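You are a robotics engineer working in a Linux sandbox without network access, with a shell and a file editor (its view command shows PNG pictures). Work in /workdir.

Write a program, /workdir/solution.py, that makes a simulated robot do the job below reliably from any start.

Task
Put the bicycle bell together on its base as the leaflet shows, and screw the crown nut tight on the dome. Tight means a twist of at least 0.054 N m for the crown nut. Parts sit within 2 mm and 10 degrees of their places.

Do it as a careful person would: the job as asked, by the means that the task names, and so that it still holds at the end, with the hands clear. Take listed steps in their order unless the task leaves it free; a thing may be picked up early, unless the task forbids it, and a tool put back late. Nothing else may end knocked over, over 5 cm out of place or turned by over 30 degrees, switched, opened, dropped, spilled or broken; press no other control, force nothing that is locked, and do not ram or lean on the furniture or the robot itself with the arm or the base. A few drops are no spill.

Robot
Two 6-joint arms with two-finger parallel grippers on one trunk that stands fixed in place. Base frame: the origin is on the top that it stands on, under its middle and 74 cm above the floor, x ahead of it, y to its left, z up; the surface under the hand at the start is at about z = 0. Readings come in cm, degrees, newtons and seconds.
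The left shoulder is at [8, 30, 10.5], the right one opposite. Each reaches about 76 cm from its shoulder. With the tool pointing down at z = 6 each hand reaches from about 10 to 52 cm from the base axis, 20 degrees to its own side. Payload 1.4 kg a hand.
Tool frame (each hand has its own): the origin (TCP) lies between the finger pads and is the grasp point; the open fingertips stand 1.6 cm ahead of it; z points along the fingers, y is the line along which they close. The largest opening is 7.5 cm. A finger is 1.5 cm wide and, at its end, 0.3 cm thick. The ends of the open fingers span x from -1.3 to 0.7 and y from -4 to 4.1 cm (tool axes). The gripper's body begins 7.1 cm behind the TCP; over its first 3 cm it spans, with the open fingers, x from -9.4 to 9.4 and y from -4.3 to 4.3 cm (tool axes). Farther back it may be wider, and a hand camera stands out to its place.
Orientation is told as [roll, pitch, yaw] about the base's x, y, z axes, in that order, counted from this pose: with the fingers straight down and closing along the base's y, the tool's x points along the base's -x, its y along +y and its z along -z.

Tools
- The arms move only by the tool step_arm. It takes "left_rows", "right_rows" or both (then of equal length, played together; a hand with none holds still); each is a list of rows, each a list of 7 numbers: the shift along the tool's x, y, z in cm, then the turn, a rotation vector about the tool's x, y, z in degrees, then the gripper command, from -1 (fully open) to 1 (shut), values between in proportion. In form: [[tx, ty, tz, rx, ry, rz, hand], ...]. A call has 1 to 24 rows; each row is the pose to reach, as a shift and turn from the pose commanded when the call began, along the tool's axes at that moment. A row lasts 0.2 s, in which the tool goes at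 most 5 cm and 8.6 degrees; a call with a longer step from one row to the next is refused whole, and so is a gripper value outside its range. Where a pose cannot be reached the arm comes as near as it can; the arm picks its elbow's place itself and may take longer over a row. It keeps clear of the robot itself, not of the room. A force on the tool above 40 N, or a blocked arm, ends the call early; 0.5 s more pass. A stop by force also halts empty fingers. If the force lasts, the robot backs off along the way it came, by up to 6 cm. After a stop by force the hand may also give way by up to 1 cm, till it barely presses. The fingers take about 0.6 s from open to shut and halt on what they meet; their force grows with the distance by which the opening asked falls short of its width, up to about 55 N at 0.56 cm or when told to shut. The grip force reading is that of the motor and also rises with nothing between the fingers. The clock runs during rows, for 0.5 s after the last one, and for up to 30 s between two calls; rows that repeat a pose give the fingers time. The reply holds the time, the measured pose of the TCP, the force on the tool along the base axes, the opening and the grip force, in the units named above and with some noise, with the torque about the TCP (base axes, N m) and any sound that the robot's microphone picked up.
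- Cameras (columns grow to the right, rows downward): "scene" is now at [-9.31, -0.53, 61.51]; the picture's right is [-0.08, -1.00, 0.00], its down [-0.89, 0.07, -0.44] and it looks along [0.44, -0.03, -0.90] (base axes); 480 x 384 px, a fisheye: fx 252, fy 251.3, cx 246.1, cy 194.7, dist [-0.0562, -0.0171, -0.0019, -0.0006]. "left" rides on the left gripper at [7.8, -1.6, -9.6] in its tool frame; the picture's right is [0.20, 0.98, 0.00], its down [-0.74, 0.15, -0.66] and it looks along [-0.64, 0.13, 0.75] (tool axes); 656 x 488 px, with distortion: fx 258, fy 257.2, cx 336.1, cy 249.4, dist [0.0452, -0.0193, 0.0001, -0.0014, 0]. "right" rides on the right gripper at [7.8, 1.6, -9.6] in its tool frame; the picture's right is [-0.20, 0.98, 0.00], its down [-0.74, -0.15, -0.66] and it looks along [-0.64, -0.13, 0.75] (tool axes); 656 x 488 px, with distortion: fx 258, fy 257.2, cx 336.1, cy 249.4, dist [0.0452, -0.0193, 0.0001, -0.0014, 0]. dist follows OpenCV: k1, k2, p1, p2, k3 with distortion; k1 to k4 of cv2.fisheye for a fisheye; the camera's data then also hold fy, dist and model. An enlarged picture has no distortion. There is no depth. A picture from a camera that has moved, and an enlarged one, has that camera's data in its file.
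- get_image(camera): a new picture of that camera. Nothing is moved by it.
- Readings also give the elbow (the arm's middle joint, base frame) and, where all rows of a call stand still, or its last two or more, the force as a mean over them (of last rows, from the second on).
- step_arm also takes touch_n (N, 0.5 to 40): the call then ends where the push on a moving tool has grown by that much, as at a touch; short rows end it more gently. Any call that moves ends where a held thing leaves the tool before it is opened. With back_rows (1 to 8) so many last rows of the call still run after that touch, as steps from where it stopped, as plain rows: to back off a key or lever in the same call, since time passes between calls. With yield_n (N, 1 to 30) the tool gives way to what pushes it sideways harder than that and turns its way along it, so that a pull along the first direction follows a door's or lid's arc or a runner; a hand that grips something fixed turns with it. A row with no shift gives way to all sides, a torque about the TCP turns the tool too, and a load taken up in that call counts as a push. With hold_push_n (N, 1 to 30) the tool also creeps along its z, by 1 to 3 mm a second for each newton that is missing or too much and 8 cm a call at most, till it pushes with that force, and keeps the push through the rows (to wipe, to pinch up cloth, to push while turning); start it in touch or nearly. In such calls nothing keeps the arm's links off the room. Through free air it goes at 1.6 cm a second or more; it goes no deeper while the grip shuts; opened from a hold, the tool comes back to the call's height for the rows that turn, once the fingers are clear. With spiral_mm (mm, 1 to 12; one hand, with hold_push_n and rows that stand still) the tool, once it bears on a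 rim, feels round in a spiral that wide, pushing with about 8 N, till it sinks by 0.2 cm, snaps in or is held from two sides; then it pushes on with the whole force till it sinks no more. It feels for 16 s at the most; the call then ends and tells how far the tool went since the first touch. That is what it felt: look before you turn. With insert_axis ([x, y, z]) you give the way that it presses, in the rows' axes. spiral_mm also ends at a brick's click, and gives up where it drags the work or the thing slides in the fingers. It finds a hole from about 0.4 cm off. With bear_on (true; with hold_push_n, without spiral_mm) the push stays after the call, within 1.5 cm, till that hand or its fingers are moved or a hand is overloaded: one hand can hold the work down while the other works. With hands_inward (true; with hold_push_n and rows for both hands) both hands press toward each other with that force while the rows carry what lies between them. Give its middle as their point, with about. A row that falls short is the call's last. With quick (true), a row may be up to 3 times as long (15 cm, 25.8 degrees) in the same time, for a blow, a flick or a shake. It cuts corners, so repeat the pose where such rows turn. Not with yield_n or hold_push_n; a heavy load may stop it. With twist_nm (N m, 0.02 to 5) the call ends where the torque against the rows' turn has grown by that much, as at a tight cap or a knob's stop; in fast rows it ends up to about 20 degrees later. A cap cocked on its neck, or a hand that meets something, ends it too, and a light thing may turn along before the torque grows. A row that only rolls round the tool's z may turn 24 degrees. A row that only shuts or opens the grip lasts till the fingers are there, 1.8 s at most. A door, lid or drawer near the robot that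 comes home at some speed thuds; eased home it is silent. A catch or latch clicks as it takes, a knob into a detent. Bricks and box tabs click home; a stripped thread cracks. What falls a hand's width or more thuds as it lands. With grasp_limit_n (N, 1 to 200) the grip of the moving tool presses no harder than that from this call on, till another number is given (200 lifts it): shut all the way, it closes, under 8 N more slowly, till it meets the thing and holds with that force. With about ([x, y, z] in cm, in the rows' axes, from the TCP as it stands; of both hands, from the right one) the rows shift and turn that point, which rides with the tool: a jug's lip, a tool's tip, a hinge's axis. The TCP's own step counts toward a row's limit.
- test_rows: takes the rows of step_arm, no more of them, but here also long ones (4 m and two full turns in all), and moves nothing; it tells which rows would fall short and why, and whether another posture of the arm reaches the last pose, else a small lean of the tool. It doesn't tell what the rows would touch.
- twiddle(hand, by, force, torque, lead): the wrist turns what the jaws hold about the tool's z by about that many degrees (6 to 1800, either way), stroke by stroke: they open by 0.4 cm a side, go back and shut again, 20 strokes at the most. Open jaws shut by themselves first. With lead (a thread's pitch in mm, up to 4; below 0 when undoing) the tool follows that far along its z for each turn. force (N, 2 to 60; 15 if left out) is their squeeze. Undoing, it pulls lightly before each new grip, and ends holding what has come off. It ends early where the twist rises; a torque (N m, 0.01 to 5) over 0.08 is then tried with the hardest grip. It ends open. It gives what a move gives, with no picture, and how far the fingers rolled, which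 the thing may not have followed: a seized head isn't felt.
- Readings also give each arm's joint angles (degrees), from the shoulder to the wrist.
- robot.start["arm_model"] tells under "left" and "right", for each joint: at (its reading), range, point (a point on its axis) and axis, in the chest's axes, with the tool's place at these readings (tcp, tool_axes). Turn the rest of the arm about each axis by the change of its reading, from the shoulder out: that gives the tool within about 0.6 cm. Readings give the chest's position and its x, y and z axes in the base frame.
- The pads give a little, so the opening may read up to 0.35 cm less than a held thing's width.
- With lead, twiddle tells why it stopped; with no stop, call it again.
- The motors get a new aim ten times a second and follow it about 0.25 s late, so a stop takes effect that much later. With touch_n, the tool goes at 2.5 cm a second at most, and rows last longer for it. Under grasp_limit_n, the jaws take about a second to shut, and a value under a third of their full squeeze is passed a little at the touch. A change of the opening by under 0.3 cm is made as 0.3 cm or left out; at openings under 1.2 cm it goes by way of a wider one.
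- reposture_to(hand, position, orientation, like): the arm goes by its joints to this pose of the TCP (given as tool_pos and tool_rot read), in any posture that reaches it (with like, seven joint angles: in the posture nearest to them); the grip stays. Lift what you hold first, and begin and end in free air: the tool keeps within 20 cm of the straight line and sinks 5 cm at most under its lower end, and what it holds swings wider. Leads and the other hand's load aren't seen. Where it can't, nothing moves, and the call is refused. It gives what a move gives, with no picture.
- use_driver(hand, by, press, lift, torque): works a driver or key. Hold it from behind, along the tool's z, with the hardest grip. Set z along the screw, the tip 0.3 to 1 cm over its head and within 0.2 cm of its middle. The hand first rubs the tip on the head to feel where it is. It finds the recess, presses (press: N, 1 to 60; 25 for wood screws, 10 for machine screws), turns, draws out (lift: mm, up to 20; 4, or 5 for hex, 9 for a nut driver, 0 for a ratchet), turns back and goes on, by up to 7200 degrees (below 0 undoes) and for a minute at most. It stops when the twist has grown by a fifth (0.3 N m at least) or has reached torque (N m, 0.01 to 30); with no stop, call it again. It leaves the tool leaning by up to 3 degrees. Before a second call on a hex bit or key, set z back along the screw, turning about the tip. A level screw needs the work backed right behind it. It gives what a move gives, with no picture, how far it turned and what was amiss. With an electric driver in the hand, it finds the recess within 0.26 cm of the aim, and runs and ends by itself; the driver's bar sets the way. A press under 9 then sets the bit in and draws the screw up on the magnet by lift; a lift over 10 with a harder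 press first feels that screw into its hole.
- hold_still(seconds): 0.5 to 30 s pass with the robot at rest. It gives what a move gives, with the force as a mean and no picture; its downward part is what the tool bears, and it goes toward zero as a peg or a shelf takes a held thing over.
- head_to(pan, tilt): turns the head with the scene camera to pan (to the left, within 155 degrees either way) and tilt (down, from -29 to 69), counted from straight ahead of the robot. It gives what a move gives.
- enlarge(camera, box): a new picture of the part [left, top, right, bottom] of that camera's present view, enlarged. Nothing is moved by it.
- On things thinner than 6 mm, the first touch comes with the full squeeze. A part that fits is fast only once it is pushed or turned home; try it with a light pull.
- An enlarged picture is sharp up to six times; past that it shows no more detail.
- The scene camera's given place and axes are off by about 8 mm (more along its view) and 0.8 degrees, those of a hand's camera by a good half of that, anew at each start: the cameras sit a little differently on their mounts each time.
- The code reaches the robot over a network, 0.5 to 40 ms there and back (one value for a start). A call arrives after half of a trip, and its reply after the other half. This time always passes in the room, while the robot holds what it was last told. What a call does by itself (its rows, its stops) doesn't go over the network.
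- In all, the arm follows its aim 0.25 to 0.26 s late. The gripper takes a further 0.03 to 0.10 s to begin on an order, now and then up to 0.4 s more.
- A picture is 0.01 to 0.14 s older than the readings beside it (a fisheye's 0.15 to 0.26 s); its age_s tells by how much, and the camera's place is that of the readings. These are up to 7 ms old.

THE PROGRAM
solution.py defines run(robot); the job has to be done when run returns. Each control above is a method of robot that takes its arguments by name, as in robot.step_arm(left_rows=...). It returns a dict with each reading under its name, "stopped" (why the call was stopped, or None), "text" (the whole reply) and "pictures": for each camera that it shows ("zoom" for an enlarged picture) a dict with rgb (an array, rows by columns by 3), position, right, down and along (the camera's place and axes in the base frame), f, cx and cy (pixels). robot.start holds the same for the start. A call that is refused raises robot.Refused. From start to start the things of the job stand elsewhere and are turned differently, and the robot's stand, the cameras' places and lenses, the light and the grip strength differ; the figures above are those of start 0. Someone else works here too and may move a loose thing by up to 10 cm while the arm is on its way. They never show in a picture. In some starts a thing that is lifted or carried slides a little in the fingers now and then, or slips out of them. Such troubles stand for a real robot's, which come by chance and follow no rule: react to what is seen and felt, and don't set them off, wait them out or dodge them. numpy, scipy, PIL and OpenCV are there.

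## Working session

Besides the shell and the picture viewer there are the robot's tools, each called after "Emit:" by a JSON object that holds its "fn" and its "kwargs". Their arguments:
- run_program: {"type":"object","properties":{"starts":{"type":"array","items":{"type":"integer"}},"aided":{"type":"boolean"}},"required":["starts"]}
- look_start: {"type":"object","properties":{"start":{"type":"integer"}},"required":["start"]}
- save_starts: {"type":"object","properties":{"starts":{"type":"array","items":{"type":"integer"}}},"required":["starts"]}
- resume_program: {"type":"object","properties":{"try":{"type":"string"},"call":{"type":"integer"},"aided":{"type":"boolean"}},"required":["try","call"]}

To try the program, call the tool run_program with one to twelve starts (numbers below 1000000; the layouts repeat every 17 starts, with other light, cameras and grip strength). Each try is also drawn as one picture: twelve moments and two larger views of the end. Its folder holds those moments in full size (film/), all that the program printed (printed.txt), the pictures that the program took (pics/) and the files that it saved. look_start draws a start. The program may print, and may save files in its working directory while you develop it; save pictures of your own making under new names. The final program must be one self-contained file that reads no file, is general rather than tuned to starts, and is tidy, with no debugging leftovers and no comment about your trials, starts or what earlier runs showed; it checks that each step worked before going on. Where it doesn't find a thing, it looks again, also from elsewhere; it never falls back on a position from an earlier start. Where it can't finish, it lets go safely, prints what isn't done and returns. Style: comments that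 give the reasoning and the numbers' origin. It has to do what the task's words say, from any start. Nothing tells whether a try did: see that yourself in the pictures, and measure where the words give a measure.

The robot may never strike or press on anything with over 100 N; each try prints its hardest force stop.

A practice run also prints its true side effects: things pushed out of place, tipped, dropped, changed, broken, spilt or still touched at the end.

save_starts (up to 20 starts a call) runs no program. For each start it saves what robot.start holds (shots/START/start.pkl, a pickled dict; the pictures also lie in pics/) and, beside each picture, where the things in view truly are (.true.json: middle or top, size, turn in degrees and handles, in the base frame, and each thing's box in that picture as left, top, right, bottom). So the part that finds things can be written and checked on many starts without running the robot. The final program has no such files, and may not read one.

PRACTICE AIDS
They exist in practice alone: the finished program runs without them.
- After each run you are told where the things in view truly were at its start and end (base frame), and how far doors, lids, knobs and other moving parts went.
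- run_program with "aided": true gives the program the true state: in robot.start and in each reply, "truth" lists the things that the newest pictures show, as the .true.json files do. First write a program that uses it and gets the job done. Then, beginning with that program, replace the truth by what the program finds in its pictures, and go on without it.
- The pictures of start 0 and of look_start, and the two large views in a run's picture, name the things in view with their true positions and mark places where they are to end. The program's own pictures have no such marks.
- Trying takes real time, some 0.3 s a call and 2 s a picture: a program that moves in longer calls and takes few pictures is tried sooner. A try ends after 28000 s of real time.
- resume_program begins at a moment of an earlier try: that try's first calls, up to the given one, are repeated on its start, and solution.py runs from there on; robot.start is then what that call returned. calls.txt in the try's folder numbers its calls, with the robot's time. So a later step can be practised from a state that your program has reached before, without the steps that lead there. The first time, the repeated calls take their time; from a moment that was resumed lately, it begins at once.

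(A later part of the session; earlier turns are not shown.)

View /workdir/pics/m.png

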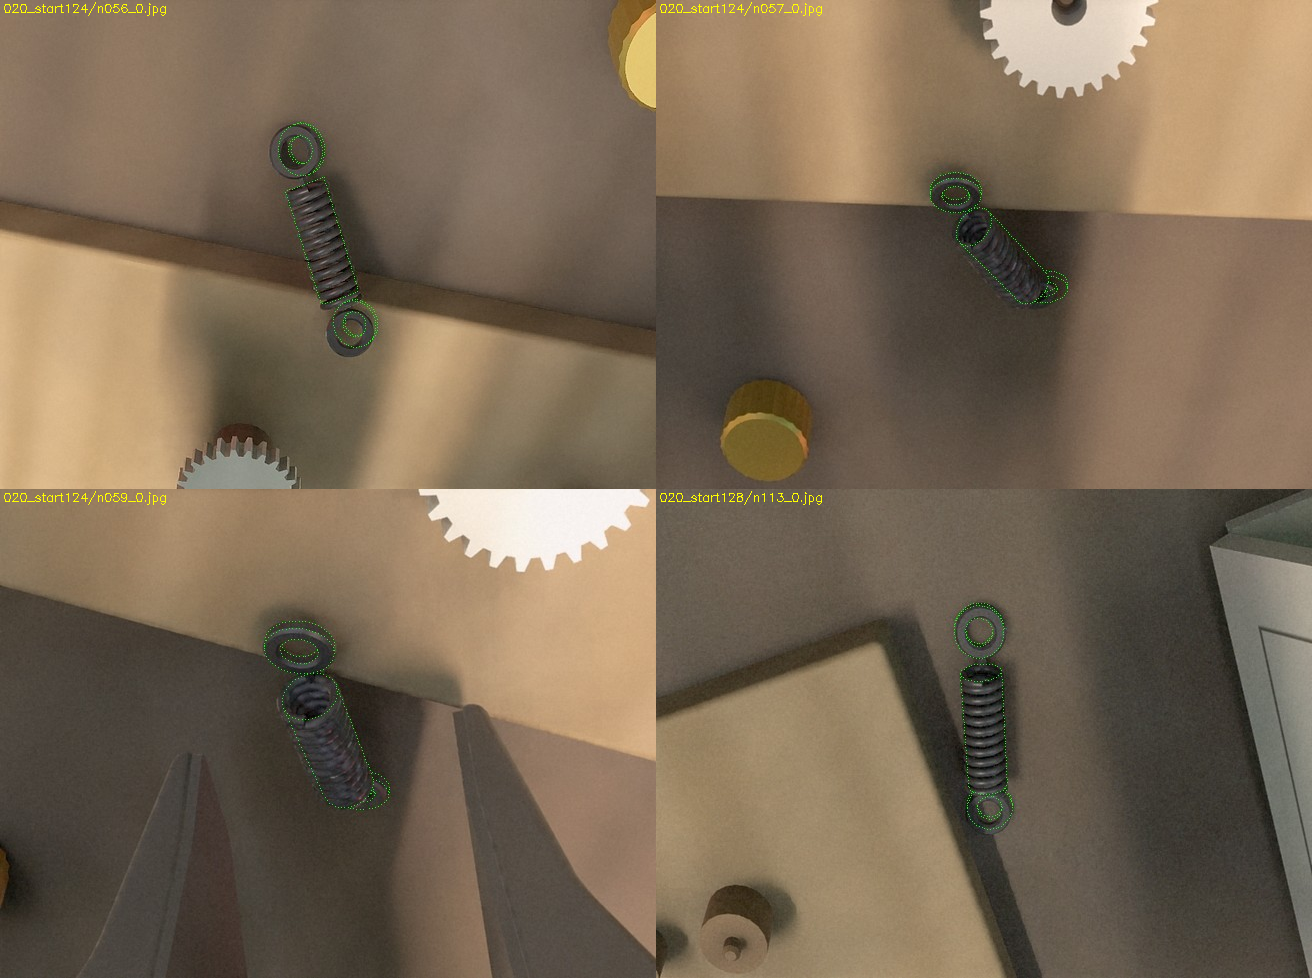

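```bash
cd /workdir && wc -l src/*.py && cat dev/build.sh && cat src/10_geom.py src/40_arm.py
```

```text
   224 src/10_geom.py
   121 src/20_shapes.py
    89 src/25_parts.py
   271 src/30_vision.py
    99 src/35_find.py
   219 src/40_arm.py
   134 src/50_room.py
   159 src/55_plan.py
   427 src/58_place.py
   393 src/60_job.py
  2136 total
#!/bin/bash
# dev/build.sh extra... : solution.py = src + extras
cd /workdir; cat src/*.py > solution.py; for f in "$@"; do echo >> solution.py; cat dev/$f.py >> solution.py; done; python3 -m py_compile solution.py && wc -l solution.py
from functools import partial
from itertools import product

import cv2
import numpy as np
from scipy.ndimage import maximum_filter
from scipy.spatial import ConvexHull, cKDTree
from scipy.spatial.transform import Rotation

# ----------------------------------------------------------------------------------------------
# Poses. Lengths are in cm and angles in degrees; a pose is a 4 x 4 matrix.
# ----------------------------------------------------------------------------------------------

UP = np.array([0.0, 0.0, 1.0])
FINGERS_DOWN = np.diag([-1.0, 1.0, -1.0])  # the tool's axes at roll = pitch = yaw = 0
inv = np.linalg.inv
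norm = np.linalg.norm


def unit(v):
    return v / np.maximum(norm(v, axis=-1, keepdims=True), 1e-12)


def rotmat(vector):
    return cv2.Rodrigues(np.radians(np.array(vector, float)))[0]


def rotvec(matrix):
    return Rotation.from_matrix(matrix[:3, :3]).as_rotvec(degrees=True)


def pose(place=(0, 0, 0), turn=(0, 0, 0)):
    """A pose from a place and either a rotation vector or a rotation matrix."""
    T = np.eye(4)
    T[:3, :3] = turn if np.ndim(turn) == 2 else rotmat(turn)
    T[:3, 3] = place
    return T


def level(x, y, z, yaw=0.0):
    return pose((x, y, z), (0, 0, yaw))


def apply(T, points):
    return np.asarray(points, float) @ T[:3, :3].T + T[:3, 3]


def shifted(T, shift):
    return pose(shift) @ T


def turned(T, pivot, turn):
    """The pose turned about a point; both the point and the turn are in its own axes."""
    return T @ pose(pivot, turn) @ pose(-np.asarray(pivot))


def swung(T, pivot, turn):
    """The same, with the point and the turn in the room's axes."""
    return pose(pivot, turn) @ pose(-np.asarray(pivot)) @ T


def offset(A, B):
    """The shift and turn that take pose A to pose B, in A's axes."""
    D = inv(A) @ B
    return np.r_[D[:3, 3], rotvec(D)]


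def yaw_of(T):
    return np.degrees(np.arctan2(T[..., 1, 0] - T[..., 0, 1], T[..., 0, 0] + T[..., 1, 1]))


def bearing(vector):
    return np.degrees(np.arctan2(vector[1], vector[0]))


def tilt_of(T):
    return np.degrees(np.arccos(np.clip(T[2, 2], -1, 1)))


def angle_between(a, b):
    return np.degrees(np.arccos(np.clip((unit(a) * unit(b)).sum(-1), -1, 1)))


def turn_between(a, b):
    """The shortest turn, as a rotation vector, that takes direction a to direction b."""
    axis = np.cross(a, b)
    return angle_between(a, b) * unit(axis if norm(axis) > 1e-6 else np.cross(a, (0.0, 1.0, 0.0)))


def wrap(angle, period=360.0):
    return (angle + period / 2) % period - period / 2


def hand_pose(place, yaw=0.0, pitch=0.0, roll=0.0):
    """A pose of the tool; at pitch below 0 the fingers point away from the camera's side."""
    return pose(place, Rotation.from_euler("xyz", (roll, pitch, yaw), degrees=True).as_matrix() @ FINGERS_DOWN)


def thinned(points, spacing):
    """One point from each cube of that size: the highest."""
    points = points[np.argsort(-points[:, 2])]
    cubes = np.floor(points / spacing).astype(np.int64) @ np.array([1, 1 << 20, 1 << 40])
    return points[np.unique(cubes, return_index=True)[1]]


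# ----------------------------------------------------------------------------------------------
# Solids: meshes that know which of their edges show in a picture.
# ----------------------------------------------------------------------------------------------

class Solid:
    """Triangles, which hide what lies behind them, and edges with the normals of their two faces."""

    FIELDS = ("triangles", "ends", "normals", "sharp")

    def __init__(self, triangles, ends, normals, sharp):
        self.triangles, self.ends, self.normals, self.sharp = triangles, ends, normals, sharp

    def __add__(self, other):
        return Solid(*(np.concatenate([getattr(self, k), getattr(other, k)]) for k in self.FIELDS))

    def at(self, T):
        return Solid(apply(T, self.triangles), apply(T, self.ends), self.normals @ T[:3, :3].T, self.sharp)

    def middle(self):
        return (self.triangles.min((0, 1)) + self.triangles.max((0, 1))) / 2

    def size(self):
        return np.ptp(self.triangles, axis=(0, 1)).max()

    def dots(self, spacing):
        """Points all over the surface, about that far apart."""
        sides = norm(self.triangles - np.roll(self.triangles, 1, 1), axis=2).max(1)
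        splits, dots = np.ceil(sides / spacing + 1e-6).astype(int), []
        for n in np.unique(splits):
            shares = np.array([(i, j, n - i - j) for i in range(n + 1) for j in range(n + 1 - i)]) / n
            dots.append((shares @ self.triangles[splits == n]).reshape(-1, 3))
        return thinned(np.concatenate(dots), spacing)

    def mute(self):
        """The same solid as a mere screen, whose own edges aren't looked for."""
        return Solid(self.triangles, self.ends[:0], self.normals[:0], self.sharp[:0])


def loft(rings, hollow=False, crease=33.0):
    """A skin over rings of points (anticlockwise, from the bottom up); capped unless it closes on itself.

    Faces that meet at more than `crease` degrees make a sharp edge; other edges show only as outline.
    """
    rings = np.array(rings, float)
    if hollow:
        rings = np.concatenate([rings, rings[:1]])
    else:
        middles = np.broadcast_to(rings.mean(1, keepdims=True), rings.shape)
        rings = np.concatenate([middles[:1], rings, middles[-1:]])
    beside = np.roll(rings, -1, 1)
    a, b, c, d = rings[:-1], beside[:-1], beside[1:], rings[1:]
    faces = unit(np.cross(c - a, d - b))
    triangles = np.concatenate([np.stack(t, 2).reshape(-1, 3, 3) for t in ((a, b, c), (a, c, d))])
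    ends = np.concatenate([np.stack(e, 2).reshape(-1, 2, 3) for e in ((a, b), (a, d))])
    normals = np.concatenate([np.stack([faces, np.roll(faces, 1, k)], 2).reshape(-1, 2, 3) for k in (0, 1)])
    bend = (normals[:, 0] * normals[:, 1]).sum(1)
    keep = (norm(ends[:, 0] - ends[:, 1], axis=1) > 1e-6) & (bend < 1 - 1e-9)
    return Solid(triangles, ends[keep], normals[keep], bend[keep] < np.cos(np.radians(crease)))


def circle(radius, centre=(0, 0), n=24, span=None):
    t = np.radians(np.linspace(*span, n) if span else np.arange(n) * 360.0 / n)
    return np.c_[np.cos(t), np.sin(t)] * radius + centre


def at_height(outline, z):
    return np.c_[outline, np.full(len(outline), z)]


def prism(outline, bottom, top):
    return loft([at_height(outline, bottom), at_height(outline, top)])


def lathe(profile, centre=(0, 0), n=24, **how):
    """A turned solid; the profile lists (radius, height)."""
    return loft([at_height(circle(r, centre, n), z) for r, z in profile], **how)


def pin(centre, radius, bottom, top, chamfer):
    return lathe([(radius, bottom), (radius, top - chamfer), (radius - chamfer, top)], centre, 20)


def capsule(start, end, radius):
    """The outline of a bar with round ends whose centres lie on the x axis."""
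    return np.r_[circle(radius, (end, 0), 11, (-90, 90)), circle(radius, (start, 0), 11, (90, 270))]


def block(low, high):
    return prism(np.array([low[:2], (high[0], low[1]), high[:2], (low[0], high[1])]), low[2], high[2])


def tube(start, end, radius):
    return lathe([(radius, 0), (radius, norm(end - start))], n=8).at(pose(start, turn_between(UP, end - start)))


def rounded_box(low, high, radius):
    rings = []
    for slope in (-90, -60, -30, -0.01, 0.01, 30, 60, 90):
        r = max(radius * np.cos(np.radians(slope)), 1e-3)
        z = (high[2] - radius if slope > 0 else low[2] + radius) + radius * np.sin(np.radians(slope))
        x0, y0, x1, y1 = low[0] + radius, low[1] + radius, high[0] - radius, high[1] - radius
        corners = enumerate([(x1, y1), (x0, y1), (x0, y0), (x1, y0)])
        rings.append(at_height(np.concatenate([circle(r, c, 4, (90 * k, 90 * k + 90)) for k, c in corners]), z))
    return loft(rings, crease=60.0)


def marking(outline, z, side=1.0):
    """A closed line on a level face, such as a hole's rim; side -1 puts it on an underside."""
    points = at_height(outline, z)
    normals = np.broadcast_to(UP * side, (len(points), 2, 3))
    ends = np.stack([points, np.roll(points, -1, 0)], 1)
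    return Solid(np.zeros((0, 3, 3)), ends, normals, np.ones(len(points), bool))


def cog(count, root, tip, foot, crest, phase=0.0, pitch=None):
    """The outline of `count` teeth, `foot` wide at the root radius and `crest` wide at the tip radius."""
    tooth = np.array([(root, -foot / 2), (tip, -crest / 2), (tip, crest / 2), (root, foot / 2)])
    angles = phase + (pitch or 360.0 / count) * np.arange(count)
    return np.concatenate([tooth @ rotmat((0, 0, a))[:2, :2].T for a in angles])


# ----------------------------------------------------------------------------------------------
# The arms: their kinematics, what their readings get wrong, and their moves.
# ----------------------------------------------------------------------------------------------

class Trouble(Exception):
    """A step didn't work out."""


class NoWay(Trouble):
    """A hand can't get somewhere, and hasn't tried."""


class Lost(Trouble):
    """A part is nowhere to be seen."""


class Chain:
    """An arm's joints as robot.start gives them. Its methods work on many poses at once."""

    def __init__(self, start, side):
        model, chest = start["arm_model"][side], pose(start["chest position"], np.transpose(start["chest axes"]))
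        used = norm(model["axis"], axis=1) > 0.5
        self.rest, self.limits = np.array(model["at"])[used], np.array(model["range"])[used]
        self.points = apply(chest, np.array(model["point"])[used])
        self.axes = unit(np.array(model["axis"])[used] @ chest[:3, :3].T)
        self.tool = chest @ pose(model["tcp"], Rotation.from_matrix(np.transpose(model["tool_axes"])).as_matrix())
        self.crosses = np.cross(np.eye(3), self.axes[:, None])

    def forward(self, angles):
        """The tool's poses, and a point on each joint's axis and that axis."""
        turns = np.radians(np.atleast_2d(angles) - self.rest)[..., None, None]
        spins = np.eye(3) + np.sin(turns) * self.crosses + (1 - np.cos(turns)) * (self.crosses @ self.crosses)
        T, points, axes = np.tile(np.eye(4), (len(turns), 1, 1)), [], []
        for spin, point, axis in zip(spins.swapaxes(0, 1), self.points, self.axes):
            points.append(T[:, :3, :3] @ point + T[:, :3, 3])
            axes.append(T[:, :3, :3] @ axis)
            T[:, :3, :3] = T[:, :3, :3] @ spin
            T[:, :3, 3] = points[-1] - T[:, :3, :3] @ point
        return T @ self.tool, np.stack(points, 1), np.stack(axes, 1)

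    def inverse(self, poses):
        """Joint angles in the posture of the start, by Newton's method; NaN where there are none."""
        poses = np.reshape(poses, (-1, 4, 4))
        angles = np.tile(self.rest, (len(poses), 1))
        # The first and the last joint are nearly upright, so they start out from the bearing and the yaw.
        swing = np.degrees(np.arctan2(*(poses[:, :2, 3] - self.points[0, :2]).T[::-1]))
        angles[:, 0] += swing
        angles[:, -1] += wrap(swing - yaw_of(poses @ inv(self.tool)))
        busy = np.arange(len(poses))
        for _ in range(25):
            T, points, axes = self.forward(angles[busy])
            turn = Rotation.from_matrix(poses[busy, :3, :3] @ T[:, :3, :3].swapaxes(1, 2)).as_rotvec()
            miss = np.c_[poses[busy, :3, 3] - T[:, :3, 3], 10 * turn]
            J = np.concatenate([np.cross(axes, T[:, None, :3, 3] - points), 10 * axes], 2)
            step = np.linalg.solve(J @ J.swapaxes(1, 2) + 1e-3 * np.eye(6), J @ miss[..., None])[..., 0]
            angles[busy] += np.degrees(step * 0.4 / np.maximum(np.abs(step).max(1, keepdims=True), 0.4))
            busy = busy[norm(miss, axis=1) > 1e-2]
            if not len(busy):
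                break
        angles[busy] = np.nan
        return self.rest + wrap(angles - self.rest)

    def leeway(self, angles):
        """The degrees that the tightest joint has left."""
        return np.nan_to_num(np.minimum(angles - self.limits[:, 0], self.limits[:, 1] - angles).min(-1), nan=-99)


class Arm:
    """One arm. Poses given to it and told by it are true ones, unless they are called readings or aims.

    The readings' errors are learnt by a Kalman filter from every sight of the bell's base. Its state
    holds an offset for each joint, a shift and turn of the whole arm, one of the hand, and the play
    of the joints, which is forgotten as the arm moves. With their spreads as below, that tells the
    hand's place to about 0.5 mm and 0.15 degrees.
    """

    SPREAD = np.array([0.5, 0.5, 0.7, 3.0, 1.5, 2.0, 2.0, 1.5, 0.3, 0.8, 0.6, 2.0,
                       0.1, 0.1, 0.2, 0.4, 0.4, 0.4, 0.06, 0.06, 0.04, 0.15, 0.15, 0.15])
    PLAY = slice(18, 24)

    def __init__(self, robot, side):
        self.robot, self.side, self.chain = robot, side, Chain(robot.start, side)
        self.state, self.covariance = np.zeros(24), np.diag(self.SPREAD ** 2)
        self.lens, self.cast = robot.start["pictures"][side], np.zeros(2)
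        self.outward = np.sign(self.chain.points[0, 1])
        self.angles = None
        self.read(robot.start)
        self.aim, self.opening = self.reading, 7.5
        self.mount = inv(self.reading) @ camera_pose(self.lens)

    def read(self, reply):
        turn = Rotation.from_euler("xyz", reply[self.side + "_tool_rot"], degrees=True).as_matrix()
        self.reading = pose(reply[self.side + "_tool_pos"], turn @ FINGERS_DOWN)
        self.width, self.force = reply[self.side + "_gripper_width"], np.array(reply[self.side + "_ft_force"])
        self.twist = -self.reading[:3, 2] @ reply[self.side + "_ft_torque"]
        before, self.angles = self.angles, self.chain.inverse(self.reading)[0]
        if before is not None:
            kept = np.ones(24)
            kept[self.PLAY] = np.exp(-norm(self.angles - before) / 8.0)
            self.state *= kept
            self.covariance = self.covariance * np.outer(kept, kept) + np.diag(self.SPREAD ** 2 * (1 - kept ** 2))

    def ends(self, state):
        """The errors of the whole arm and of the hand, as poses."""
        shoulder = self.chain.points[0]
        return (pose(shoulder + state[6:9] + state[18:21], state[9:12]) @ pose(-shoulder),
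                pose(state[12:15], state[15:18] + state[21:24]))

    def poses_at(self, angles, state=None):
        state = self.state if state is None else state
        whole, hand = self.ends(state)
        return whole @ self.chain.forward(angles + state[:6])[0] @ hand

    def angles_for(self, poses):
        whole, hand = self.ends(self.state)
        return self.chain.inverse(inv(whole) @ np.array(poses) @ inv(hand)) - self.state[:6]

    @property
    def tool(self):
        return self.poses_at(self.angles)[0]

    def solid(self, angles=None):
        """The hand and, roughly, the links."""
        angles = self.angles if angles is None else angles
        joints = self.chain.forward(angles)[1][0]
        solid = (fingers(self.width) + block(BODY_LOW, BODY_HIGH)).at(self.poses_at(angles)[0])
        for start, end in zip(joints[:4], joints[1:5]):
            solid += tube(start, end, ARM_RADIUS)
        return solid.mute()

    def doubt(self, shift, yaw):
        """Allows for the base, which poses are counted from, to have moved on the table by about that much."""
        self.covariance[[6, 7, 11], [6, 7, 11]] += np.square([shift, shift, yaw])

    def learn(self, bell, fit):
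        """Takes in that the base, whose pose is `bell`, seemed to be at fit.T."""
        seen = inv(self.tool) @ fit.T
        for _ in range(2):
            def miss(state):
                return offset(bell, self.poses_at(self.angles, state)[0] @ seen)
            H = np.stack([miss(self.state + step) - miss(self.state) for step in np.eye(24) * 0.01], 1) / 0.01
            gain = self.covariance @ H.T @ inv(H @ self.covariance @ H.T + 2 * fit.covariance)
            self.state = self.state - gain @ miss(self.state)
            self.covariance = self.covariance - gain @ H @ self.covariance

    def look(self, point, span):
        return enlarged(self.robot, self.side, self.lens, self.tool @ self.mount, self.cast, point, span)

    def play(self, aims, opening=None, **options):
        """Sends the motors through the aims, one a row. Tells whether all rows were played."""
        self.opening = self.opening if opening is None else opening
        grip = float(np.clip(1 - self.opening / 3.75, -1, 1))
        for first in range(0, len(aims), 24):
            rows = [[*map(float, offset(self.aim, aim)), grip] for aim in aims[first:first + 24]]
            try:
                reply = self.robot.step_arm(**{self.side + "_rows": rows}, **options)
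            except self.robot.Refused as refusal:
                raise Trouble(f"a move was refused: {refusal}") from None
            self.read(reply)
            self.aim = aims[first + len(rows) - 1]
            if reply["stopped"] or "out of reach" in reply["text"]:
                note("stopped", reply["text"])
                self.aim = self.reading
                return False
        return True

    def follow(self, corners, pace=3.0, rest=1, **options):
        """Goes straight, in joint angles, from corner to corner, by about `pace` cm a row at the most."""
        aims, here = [], self.chain.inverse(self.aim)[0]
        for corner in corners:
            fine = self.chain.forward(np.linspace(here, corner, 9))[0]
            steps = np.array([offset(a, b) for a, b in zip(fine, fine[1:])])
            # A row may go 5 cm and 8.6 degrees; 2 degrees count as 1 cm.
            rows = int(8 * max(norm(steps[:, :3], axis=1).max(), norm(steps[:, 3:], axis=1).max() / 2) / pace) + 1
            aims += list(self.chain.forward(np.linspace(here, corner, rows + 1)[1:])[0])
            here = corner
        return self.play(aims + aims[-1:] * rest, **options)

    def move(self, T, pace=2.0, **options):
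        """A short move to a true pose, straight in the room."""
        aim = self.chain.forward(self.angles_for(T))[0][0]
        if np.isnan(aim).any():
            raise NoWay(f"the {self.side} hand can't reach {np.round(T[:3, 3], 1)}")
        return self.glide(aim, pace, **options)

    def glide(self, aim, pace=2.0, **options):
        way = offset(self.aim, aim)
        rows = int(max(norm(way[:3]), norm(way[3:]) / 2) / pace) + 1
        aims = [self.aim @ pose(way[:3] * k / rows, way[3:] * k / rows) for k in range(1, rows + 1)]
        return self.play(aims + [aim], **options)

    def nudge(self, shift, turn=(0, 0, 0), pivot=None, **options):
        """Moves the aim by so much, along and about the room's axes.

        The hand's lag behind its aim is kept, as friction needs it, but no more of it than makes about
        5 N: the arm gives 1 mm for 2 N downward and for 0.7 N sideways.
        """
        tool, lag = self.tool, self.aim[:3, 3] - self.reading[:3, 3]
        shift = shift + np.clip(lag, (-0.6, -0.6, -0.25), (0.6, 0.6, 1.5)) - lag
        pivot = tool[:3, 3] if pivot is None else pivot
        return self.glide(self.aim @ inv(tool) @ pose(pivot + shift, turn) @ pose(-pivot) @ tool, **options)

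    def settle(self, T, point, tolerance=0.03, tries=6):
        """Corrects the aim until the tool's `point` is where pose T has it: friction leaves it about 1 mm off."""
        for attempt in range(tries):
            here = apply(self.tool, point)
            miss, turn = apply(T, point) - here, rotvec(T[:3, :3] @ self.tool[:3, :3].T)
            if norm(miss) < tolerance and norm(turn) < 0.6:
                return True
            self.nudge(miss * (1.0 if attempt == 0 else 0.7), turn * (norm(turn) > 0.4), here)
        return False

    def open_to(self, opening):
        self.play([self.aim] * 3, min(opening, 7.5))

    def grasp(self, force):
        self.play([self.aim] * 3, 0.0, grasp_limit_n=force)
```

```bash
cd /workdir && cat src/50_room.py src/55_plan.py
```

```text
# ----------------------------------------------------------------------------------------------
# What stands in the way, and how far a hand keeps from it.
# ----------------------------------------------------------------------------------------------


def outside(*beyond):
    """The distance from a convex body, given how far a point lies beyond each of its faces."""
    beyond = np.stack(beyond)
    return np.sqrt((np.maximum(beyond, 0) ** 2).sum(0)) + np.minimum(beyond.max(0), 0)


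def box_gap(points, low, high):
    return outside(*np.moveaxis(np.maximum(low - points, points - high), -1, 0))


def hand_gap(points, narrow, wide):
    """The distance of points, in the tool's axes, from a hand whose fingers move between two openings."""
    x, y, z = np.moveaxis(points, -1, 0)
    back, inner, outer = (np.interp(z, FINGER[:, 0], FINGER[:, k]) for k in (1, 2, 3))
    # The fingers' ends are said to reach x = 0.7; the factors allow for the slant of the back and outer faces.
    finger = outside(z - TIP, FINGER[0, 0] - z, x - 0.7, 0.75 * (back - x), narrow / 2 + inner - np.abs(y),
                     0.95 * (np.abs(y) - wide / 2 - outer))
    return np.minimum(finger, box_gap(points, BODY_LOW, BODY_HIGH))


def hand_corners(tools, wide):
    """The corners of the fingers' ends and of the gripper's body, for each pose."""
    ends = np.array([(x, y * side, z) for z, back, _, y in FINGER[-3:] for x in (back, FRONT) for side in (1, -1)])
    ends = ends + np.broadcast_to(wide, len(tools))[:, None, None] * np.sign(ends) * (0, 0.5, 0)
    body = np.broadcast_to(list(product(*zip(BODY_LOW, BODY_HIGH + UP))), (len(tools), 8, 3))
    return np.concatenate([ends, body], 1) @ tools[:, :3, :3].swapaxes(1, 2) + tools[:, None, :3, 3]


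def in_axes_of(poses, points):
    return ((points - poses[:, None, :3, 3]) @ poses[:, :3, :3]).astype(np.float32)


class Room:
    """The things around the hands, each as a cloud of points."""

    def __init__(self):
        self.clouds = {"mast": MAST.dots(1.0)}
        self.board = self.bell = None

    def floor(self, points, inset=0.0):
        """The height of the board or the table under each point."""
        on_board = (np.abs(apply(inv(self.board), points)[..., :2]) < BOARD_HALF - inset).all(-1)
        return np.where(on_board, BOARD_TOP - TABLE_TOP, 0.0)

    def bearer(self, points, inset=0.0):
        """The same, with the board's pegs and the base's plinth."""
        heights, on_board = self.floor(points, inset), apply(inv(self.board), points)[..., :2]
        for x, y, radius, top in PEGS:
            heights += top * (norm(on_board - (x, y), axis=-1) < radius - inset / 6)
        on_plinth = (np.abs(apply(inv(self.bell), points)[..., :2]) < PLINTH[:2] - inset).all(-1)
        return np.where(on_plinth, PLINTH[2] - TABLE_TOP, heights)

    def grounded(self, part, T, eye):
        """The pose, slid along the line of sight to the nearest place where something bears the part.

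        One picture tells little about distance. Things count as 0.3 cm smaller than they are, so that a
        part which lies against them isn't taken to lie on them.
        """
        shifts = np.outer(np.arange(-2.0, 2.0, 0.04), unit(apply(T, part.middle) - eye))
        points = apply(T, part.dots[::2]) + shifts[:, None]
        free = (points[..., 2] - self.bearer(points, 0.3)).min(1)
        borne = shifts[(free >= 0) & (free < 0.04)]
        return shifted(T, borne[norm(borne, axis=1).argmin()]) if len(borne) else T

    def leanings(self, part, T):
        """The turns from pose T that let the part's centre sink the lowest, there or 0.6 cm to any side; and none."""
        centre = apply(T, part.dots.mean(0))
        turns = np.array([(*turn, 0) for lean in range(4, 37, 3) for turn in circle(lean)] + [(0, 0, 0)])
        dots = (apply(T, thinned(part.dots, 0.25)) - centre) @ Rotation.from_rotvec(-turns, degrees=True).as_matrix()
        found = [turns[-1]]
        for shift in np.r_[[(0, 0)], circle(0.3, n=6), circle(0.6, n=6)]:
            heights = (self.bearer(dots + centre + np.r_[shift, 0]) - dots[..., 2]).max(1)
            if norm(turns[heights.argmin()] - found, axis=1).min() > 6:
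                found.append(turns[heights.argmin()])
        return found

    def cloud(self, without=None):
        return np.concatenate([points for name, points in self.clouds.items() if name != without])

    def headroom(self, tools, wide):
        """How far the hand's lowest corner is above the floor, for each pose."""
        corners = hand_corners(tools, wide)
        return (corners[..., 2] - self.floor(corners)).min(1)

    def gaps(self, tools, narrow, wide, without=None):
        """For poses that lie close together, how far the fingers keep from all things; the body keeps 0.5 cm more."""
        tips = tools[:, :3, 3] + TIP * tools[:, :3, 2]
        points = self.cloud(without)
        points = points[points[:, 2] > tips[:, 2].min() - 1.0]
        far = norm(points - tips.mean(0), axis=1)
        points = np.concatenate([points[far < 4.5], thinned(points[far < 24], 0.8)])
        narrow, wide = (np.broadcast_to(w, len(tools))[:, None].astype(np.float32) for w in (narrow, wide))
        gaps = []
        for k in range(0, len(tools), 50):
            seen = in_axes_of(tools[k:k + 50], points)
            gap = hand_gap(seen, narrow[k:k + 50], wide[k:k + 50]) - np.clip(-0.25 * (seen[..., 2] + 3), 0, 0.5)
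            gaps.append(gap.min(1, initial=9.0))
        return np.concatenate(gaps)

    def arm_gaps(self, arm, angles):
        """How far the forearm and wrist keep from all things, for each set of joint angles."""
        joints = arm.chain.forward(angles)[1]
        spots = np.concatenate([joints[:, 2:5], (joints[:, 2:3] + joints[:, 3:4]) / 2], 1)
        return cKDTree(thinned(self.cloud(), 1.5)).query(spots)[0].min(1) - ARM_RADIUS

    def clearance(self, arm, angles, load=None):
        """The least distance of hand, load and arm from all things, for each set of joint angles."""
        tools = arm.poses_at(angles)
        gaps = np.minimum(self.headroom(tools, arm.width), self.arm_gaps(arm, angles))
        points = thinned(self.cloud(load and load.part.name), 0.5)
        for k, tool in enumerate(tools):
            seen = apply(inv(tool), points[norm(points - tool[:3, 3], axis=1) < 23])
            gaps[k] = hand_gap(seen, arm.width, max(arm.width, arm.opening)).min(initial=gaps[k])
            if load:
                dots = load.part.dots
                gaps[k] = box_gap(apply(inv(load.held), seen), dots.min(0), dots.max(0)).min(initial=gaps[k])
        return gaps

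    def path_gap(self, arm, corners, load=None):
        """By how much straight lines in joint angles keep further from all things than the 1.2 cm they should."""
        angles = np.concatenate([np.linspace(a, b, int(np.abs(b - a).max() / 1.5) + 3)
                                 for a, b in zip(corners, corners[1:])])
        gaps = self.clearance(arm, angles, load)
        # Where the path begins or ends close to something, it only has to come no closer.
        way = np.r_[0, np.cumsum(norm(np.diff(arm.poses_at(angles)[:, :3, 3], axis=0), axis=1))]
        wanted = np.minimum(1.2, np.minimum(gaps[0] - 0.15 + 0.2 * way, gaps[-1] - 0.15 + 0.2 * (way[-1] - way)))
        return (gaps - wanted).min()


# ----------------------------------------------------------------------------------------------
# Choosing a hand, a grip and a way.
# ----------------------------------------------------------------------------------------------

MOST_LEAN = 43.0  # beyond that, the gripper's body comes lower than its fingertips


class Hold:
    """A way to hold a part: `held` is its pose in the tool's axes, `start` and `goal` are its poses before and after."""

    def __init__(self, arm, part, grip, start, goal, merit):
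        self.arm, self.part, self.start, self.goal, self.merit = arm, part, start, goal, merit
        self.held, self.width = inv(part.grips[grip]), part.widths[grip]

    @property
    def place(self):
        return self.arm.tool @ self.held

    @property
    def firm(self):
        """Whether the opening is that of the part; the pads give by about 0.1 cm."""
        return abs(self.arm.width + 0.1 - self.width) < 0.32


def rate_tools(room, arm, part, tools, widths, play, lift, most_lean=MOST_LEAN, slack=0.0):
    """How good each pose of the tool is for taking or leaving the part; -inf where it can't be had.

    The hand has to reach that pose and one `lift` above it. With `slack`, the fingers may brush things.
    """
    merits, lean = np.full(len(tools), -np.inf), angle_between(tools[:, :3, 2], -UP)
    k = np.nonzero(lean < most_lean)[0]
    k = k[room.headroom(tools[k], widths[k] + play) > 0.03]
    if not len(k):
        return merits
    angles = arm.angles_for(tools[k])
    leeway = np.minimum(arm.chain.leeway(angles), arm.chain.leeway(arm.angles_for(shifted(tools[k], UP * lift))))
    k, angles, leeway = (values[leeway > 2.0] for values in (k, angles, leeway))
    if not len(k):
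        return merits
    # The fingertips may come close to what lies below them, but should keep off what lies beside them.
    low, beside, above = (room.gaps(shifted(tools[k], UP * h), widths[k], widths[k] + play, part.name)
                          for h in (0, 0.25, 1.2))
    beside = np.minimum(beside, above)
    merit = 4.0 * np.minimum(beside, 0.25) + 0.04 * np.minimum(leeway, 12) - 0.015 * lean[k]
    merits[k] = np.where((np.minimum(low, beside - 0.02) > 0.02 - slack) & (room.arm_gaps(arm, angles) > 0), merit, -np.inf)
    return merits


def rate_grips(room, arm, part, poses, usable, play, lift):
    """The same for each usable grip of the part, in each of its poses."""
    merits = np.full((len(part.grips), len(poses)), -np.inf)
    tools = (poses[None] @ part.grips[usable, None]).reshape(-1, 4, 4)
    widths = np.repeat(part.widths[usable], len(poses))
    merits[usable] = rate_tools(room, arm, part, tools, widths, play, lift).reshape(-1, len(poses))
    return merits


class Picks:
    """All the ways in which the hands can take a part from where it lies."""

    def __init__(self, room, arms, part, start):
        self.room, self.part, self.starts = room, part, start @ part.spins
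        self.merits = {arm: rate_grips(room, arm, part, self.starts, np.ones(len(part.grips), bool), TAKE_PLAY, 1.5)
                       for arm in arms}

    def for_goal(self, goal, lift, usable=True):
        """The best way to bring the part to that pose with one grip, or None."""
        part, goals, holds = self.part, goal @ self.part.spins, []
        for arm, taking in self.merits.items():
            putting = rate_grips(self.room, arm, part, goals, (taking.max(1) > -np.inf) & usable, RELEASE_PLAY, lift)
            # With the fingers closing along x, the other hand's camera sees between them from the side.
            putting += 0.3 * np.abs(part.grips[:, :3, 1] @ goals[:, 0, :3].T)
            merits = taking.max(1) + putting.max(1) - part.flaws
            k = merits.argmax()
            if merits[k] > -np.inf:
                holds.append(Hold(arm, part, k, self.starts[taking[k].argmax()], goals[putting[k].argmax()], merits[k]))
        return max(holds, key=lambda hold: hold.merit, default=None)

    def for_turning(self):
        """The best way to take the part so as to lay it down again, upright or nearer to that; or None."""
        holds, lean = [], angle_between(self.part.grips[:, :3, 2], -UP)
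        for arm, taking in self.merits.items():
            merits = taking.max(1) - self.part.flaws - 0.01 * lean - 0.1 * np.maximum(lean - MOST_LEAN, 0)
            k = merits.argmax()
            if merits[k] > -np.inf:
                holds.append(Hold(arm, self.part, k, self.starts[taking[k].argmax()], None, merits[k]))
        return max(holds, key=lambda hold: hold.merit, default=None)


def free_spots(room, part):
    """Up to four level places with room around them, near the middle of both hands' reach."""
    spots = np.array(list(product(np.arange(16, 40, 2.0), np.arange(-24, 25, 2.0), [0.0])))
    around = spots[:, None] + at_height(circle(part.size / 2 + 1.5, n=8), 0)
    floors = room.floor(around)
    spots[:, 2] = floors[:, 0]
    things = room.cloud(part.name)
    free = cKDTree(things[things[:, 2] < 12, :2]).query(spots[:, :2])[0] - part.size / 2
    merits = np.where((np.ptp(floors, axis=1) == 0) & (free > 1.5), np.minimum(free, 6), -np.inf)
    merits -= 0.3 * norm(spots[:, :2] - (28, 0), axis=1)
    chosen = []
    while len(chosen) < 4 and merits.max() > -np.inf:
        chosen.append(spots[merits.argmax()])
        merits[norm(spots - chosen[-1], axis=1) < 7] = -np.inf
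    return chosen


def put_downs(room, hold):
    """Poses of the tool for laying a held part down, as upright as the hand can turn it. The best one comes first."""
    arm, part, tool = hold.arm, hold.part, inv(hold.held)
    # Over the last 25 degrees a part falls upright by itself. If more are left, the hand leans further,
    # which lets the part drop by up to 4 cm; it then tips onto another face.
    lean = angle_between(tool[:3, 2], -UP)
    most = 37.0 if lean < 37 + 25 else 55.0
    tool = pose(turn=unit(turn_between(tool[:3, 2], -UP)) * max(lean - most, 0)) @ tool
    dots = apply(tool @ hold.held, part.dots)
    low = min(dots[:, 2].min(), hand_corners(tool[None], hold.width + RELEASE_PLAY)[..., 2].min())
    tool = shifted(tool, -np.r_[dots.mean(0)[:2], low - 0.15])
    tools = np.array([level(*spot, yaw) @ tool for spot in free_spots(room, part) for yaw in range(0, 360, 20)])
    merits = np.concatenate([rate_tools(room, arm, part, batch, np.full(18, hold.width), RELEASE_PLAY, 1.5, most + 1)
                             for batch in tools.reshape(-1, 18, 4, 4)] or [[]])
    return [tools[k] for k in np.argsort(-merits, kind="stable") if merits[k] > -np.inf]


def within_reach(arm, T):
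    """Joint angles for the pose, leaning the fingers outward about their tips as far as the wrist's limit asks."""
    tip = apply(T, TIP * UP)
    axis = unit(np.cross(tip - arm.chain.points[0], UP))
    angles = arm.angles_for([pose(tip, axis * lean) @ pose(-tip) @ T for lean in np.arange(0, 40, 1.5)])
    good = arm.chain.leeway(angles) > 1.0
    if not good.any():
        raise NoWay(f"the {arm.side} hand can't reach {np.round(tip, 1)}")
    return angles[good.argmax()]


def raised(arm, angles, height):
    """The posture with the shoulder turned up until the TCP is at that height; that never hits the wrist's limit."""
    options = angles - np.outer(np.arange(0, 60, 1.0), np.eye(6)[1])
    high = arm.poses_at(options)[:, 2, 3] >= height
    return options[high.argmax() if high.any() else -1]


def find_way(room, arm, goal, load=None):
    """Corners, in joint angles, of a free way to the goal posture: straight, or over and before the things between."""
    here = arm.angles
    if room.path_gap(arm, [here, goal], load) > 0:
        return [goal]
    for back, height in product((0, 5, 12), (7, 10, 13, 16, 20)):
        ends, tops = [], []
        for T in arm.poses_at([here, goal]):
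            # The leaflet stands behind everything else, so a way nearer to the robot passes it.
            T, nearer = shifted(T, UP * np.clip(height - T[2, 3], 0, 7)), (-np.clip(T[0, 3] - 22, 0, back), 0, 0)
            ends.append(within_reach(arm, T))
            tops.append(raised(arm, within_reach(arm, shifted(T, nearer)), height))
        way = [ends[0], *tops, ends[1], goal]
        if room.path_gap(arm, [here] + way, load) > 0:
            return way
    raise NoWay(f"the {arm.side} hand has no free way")
```

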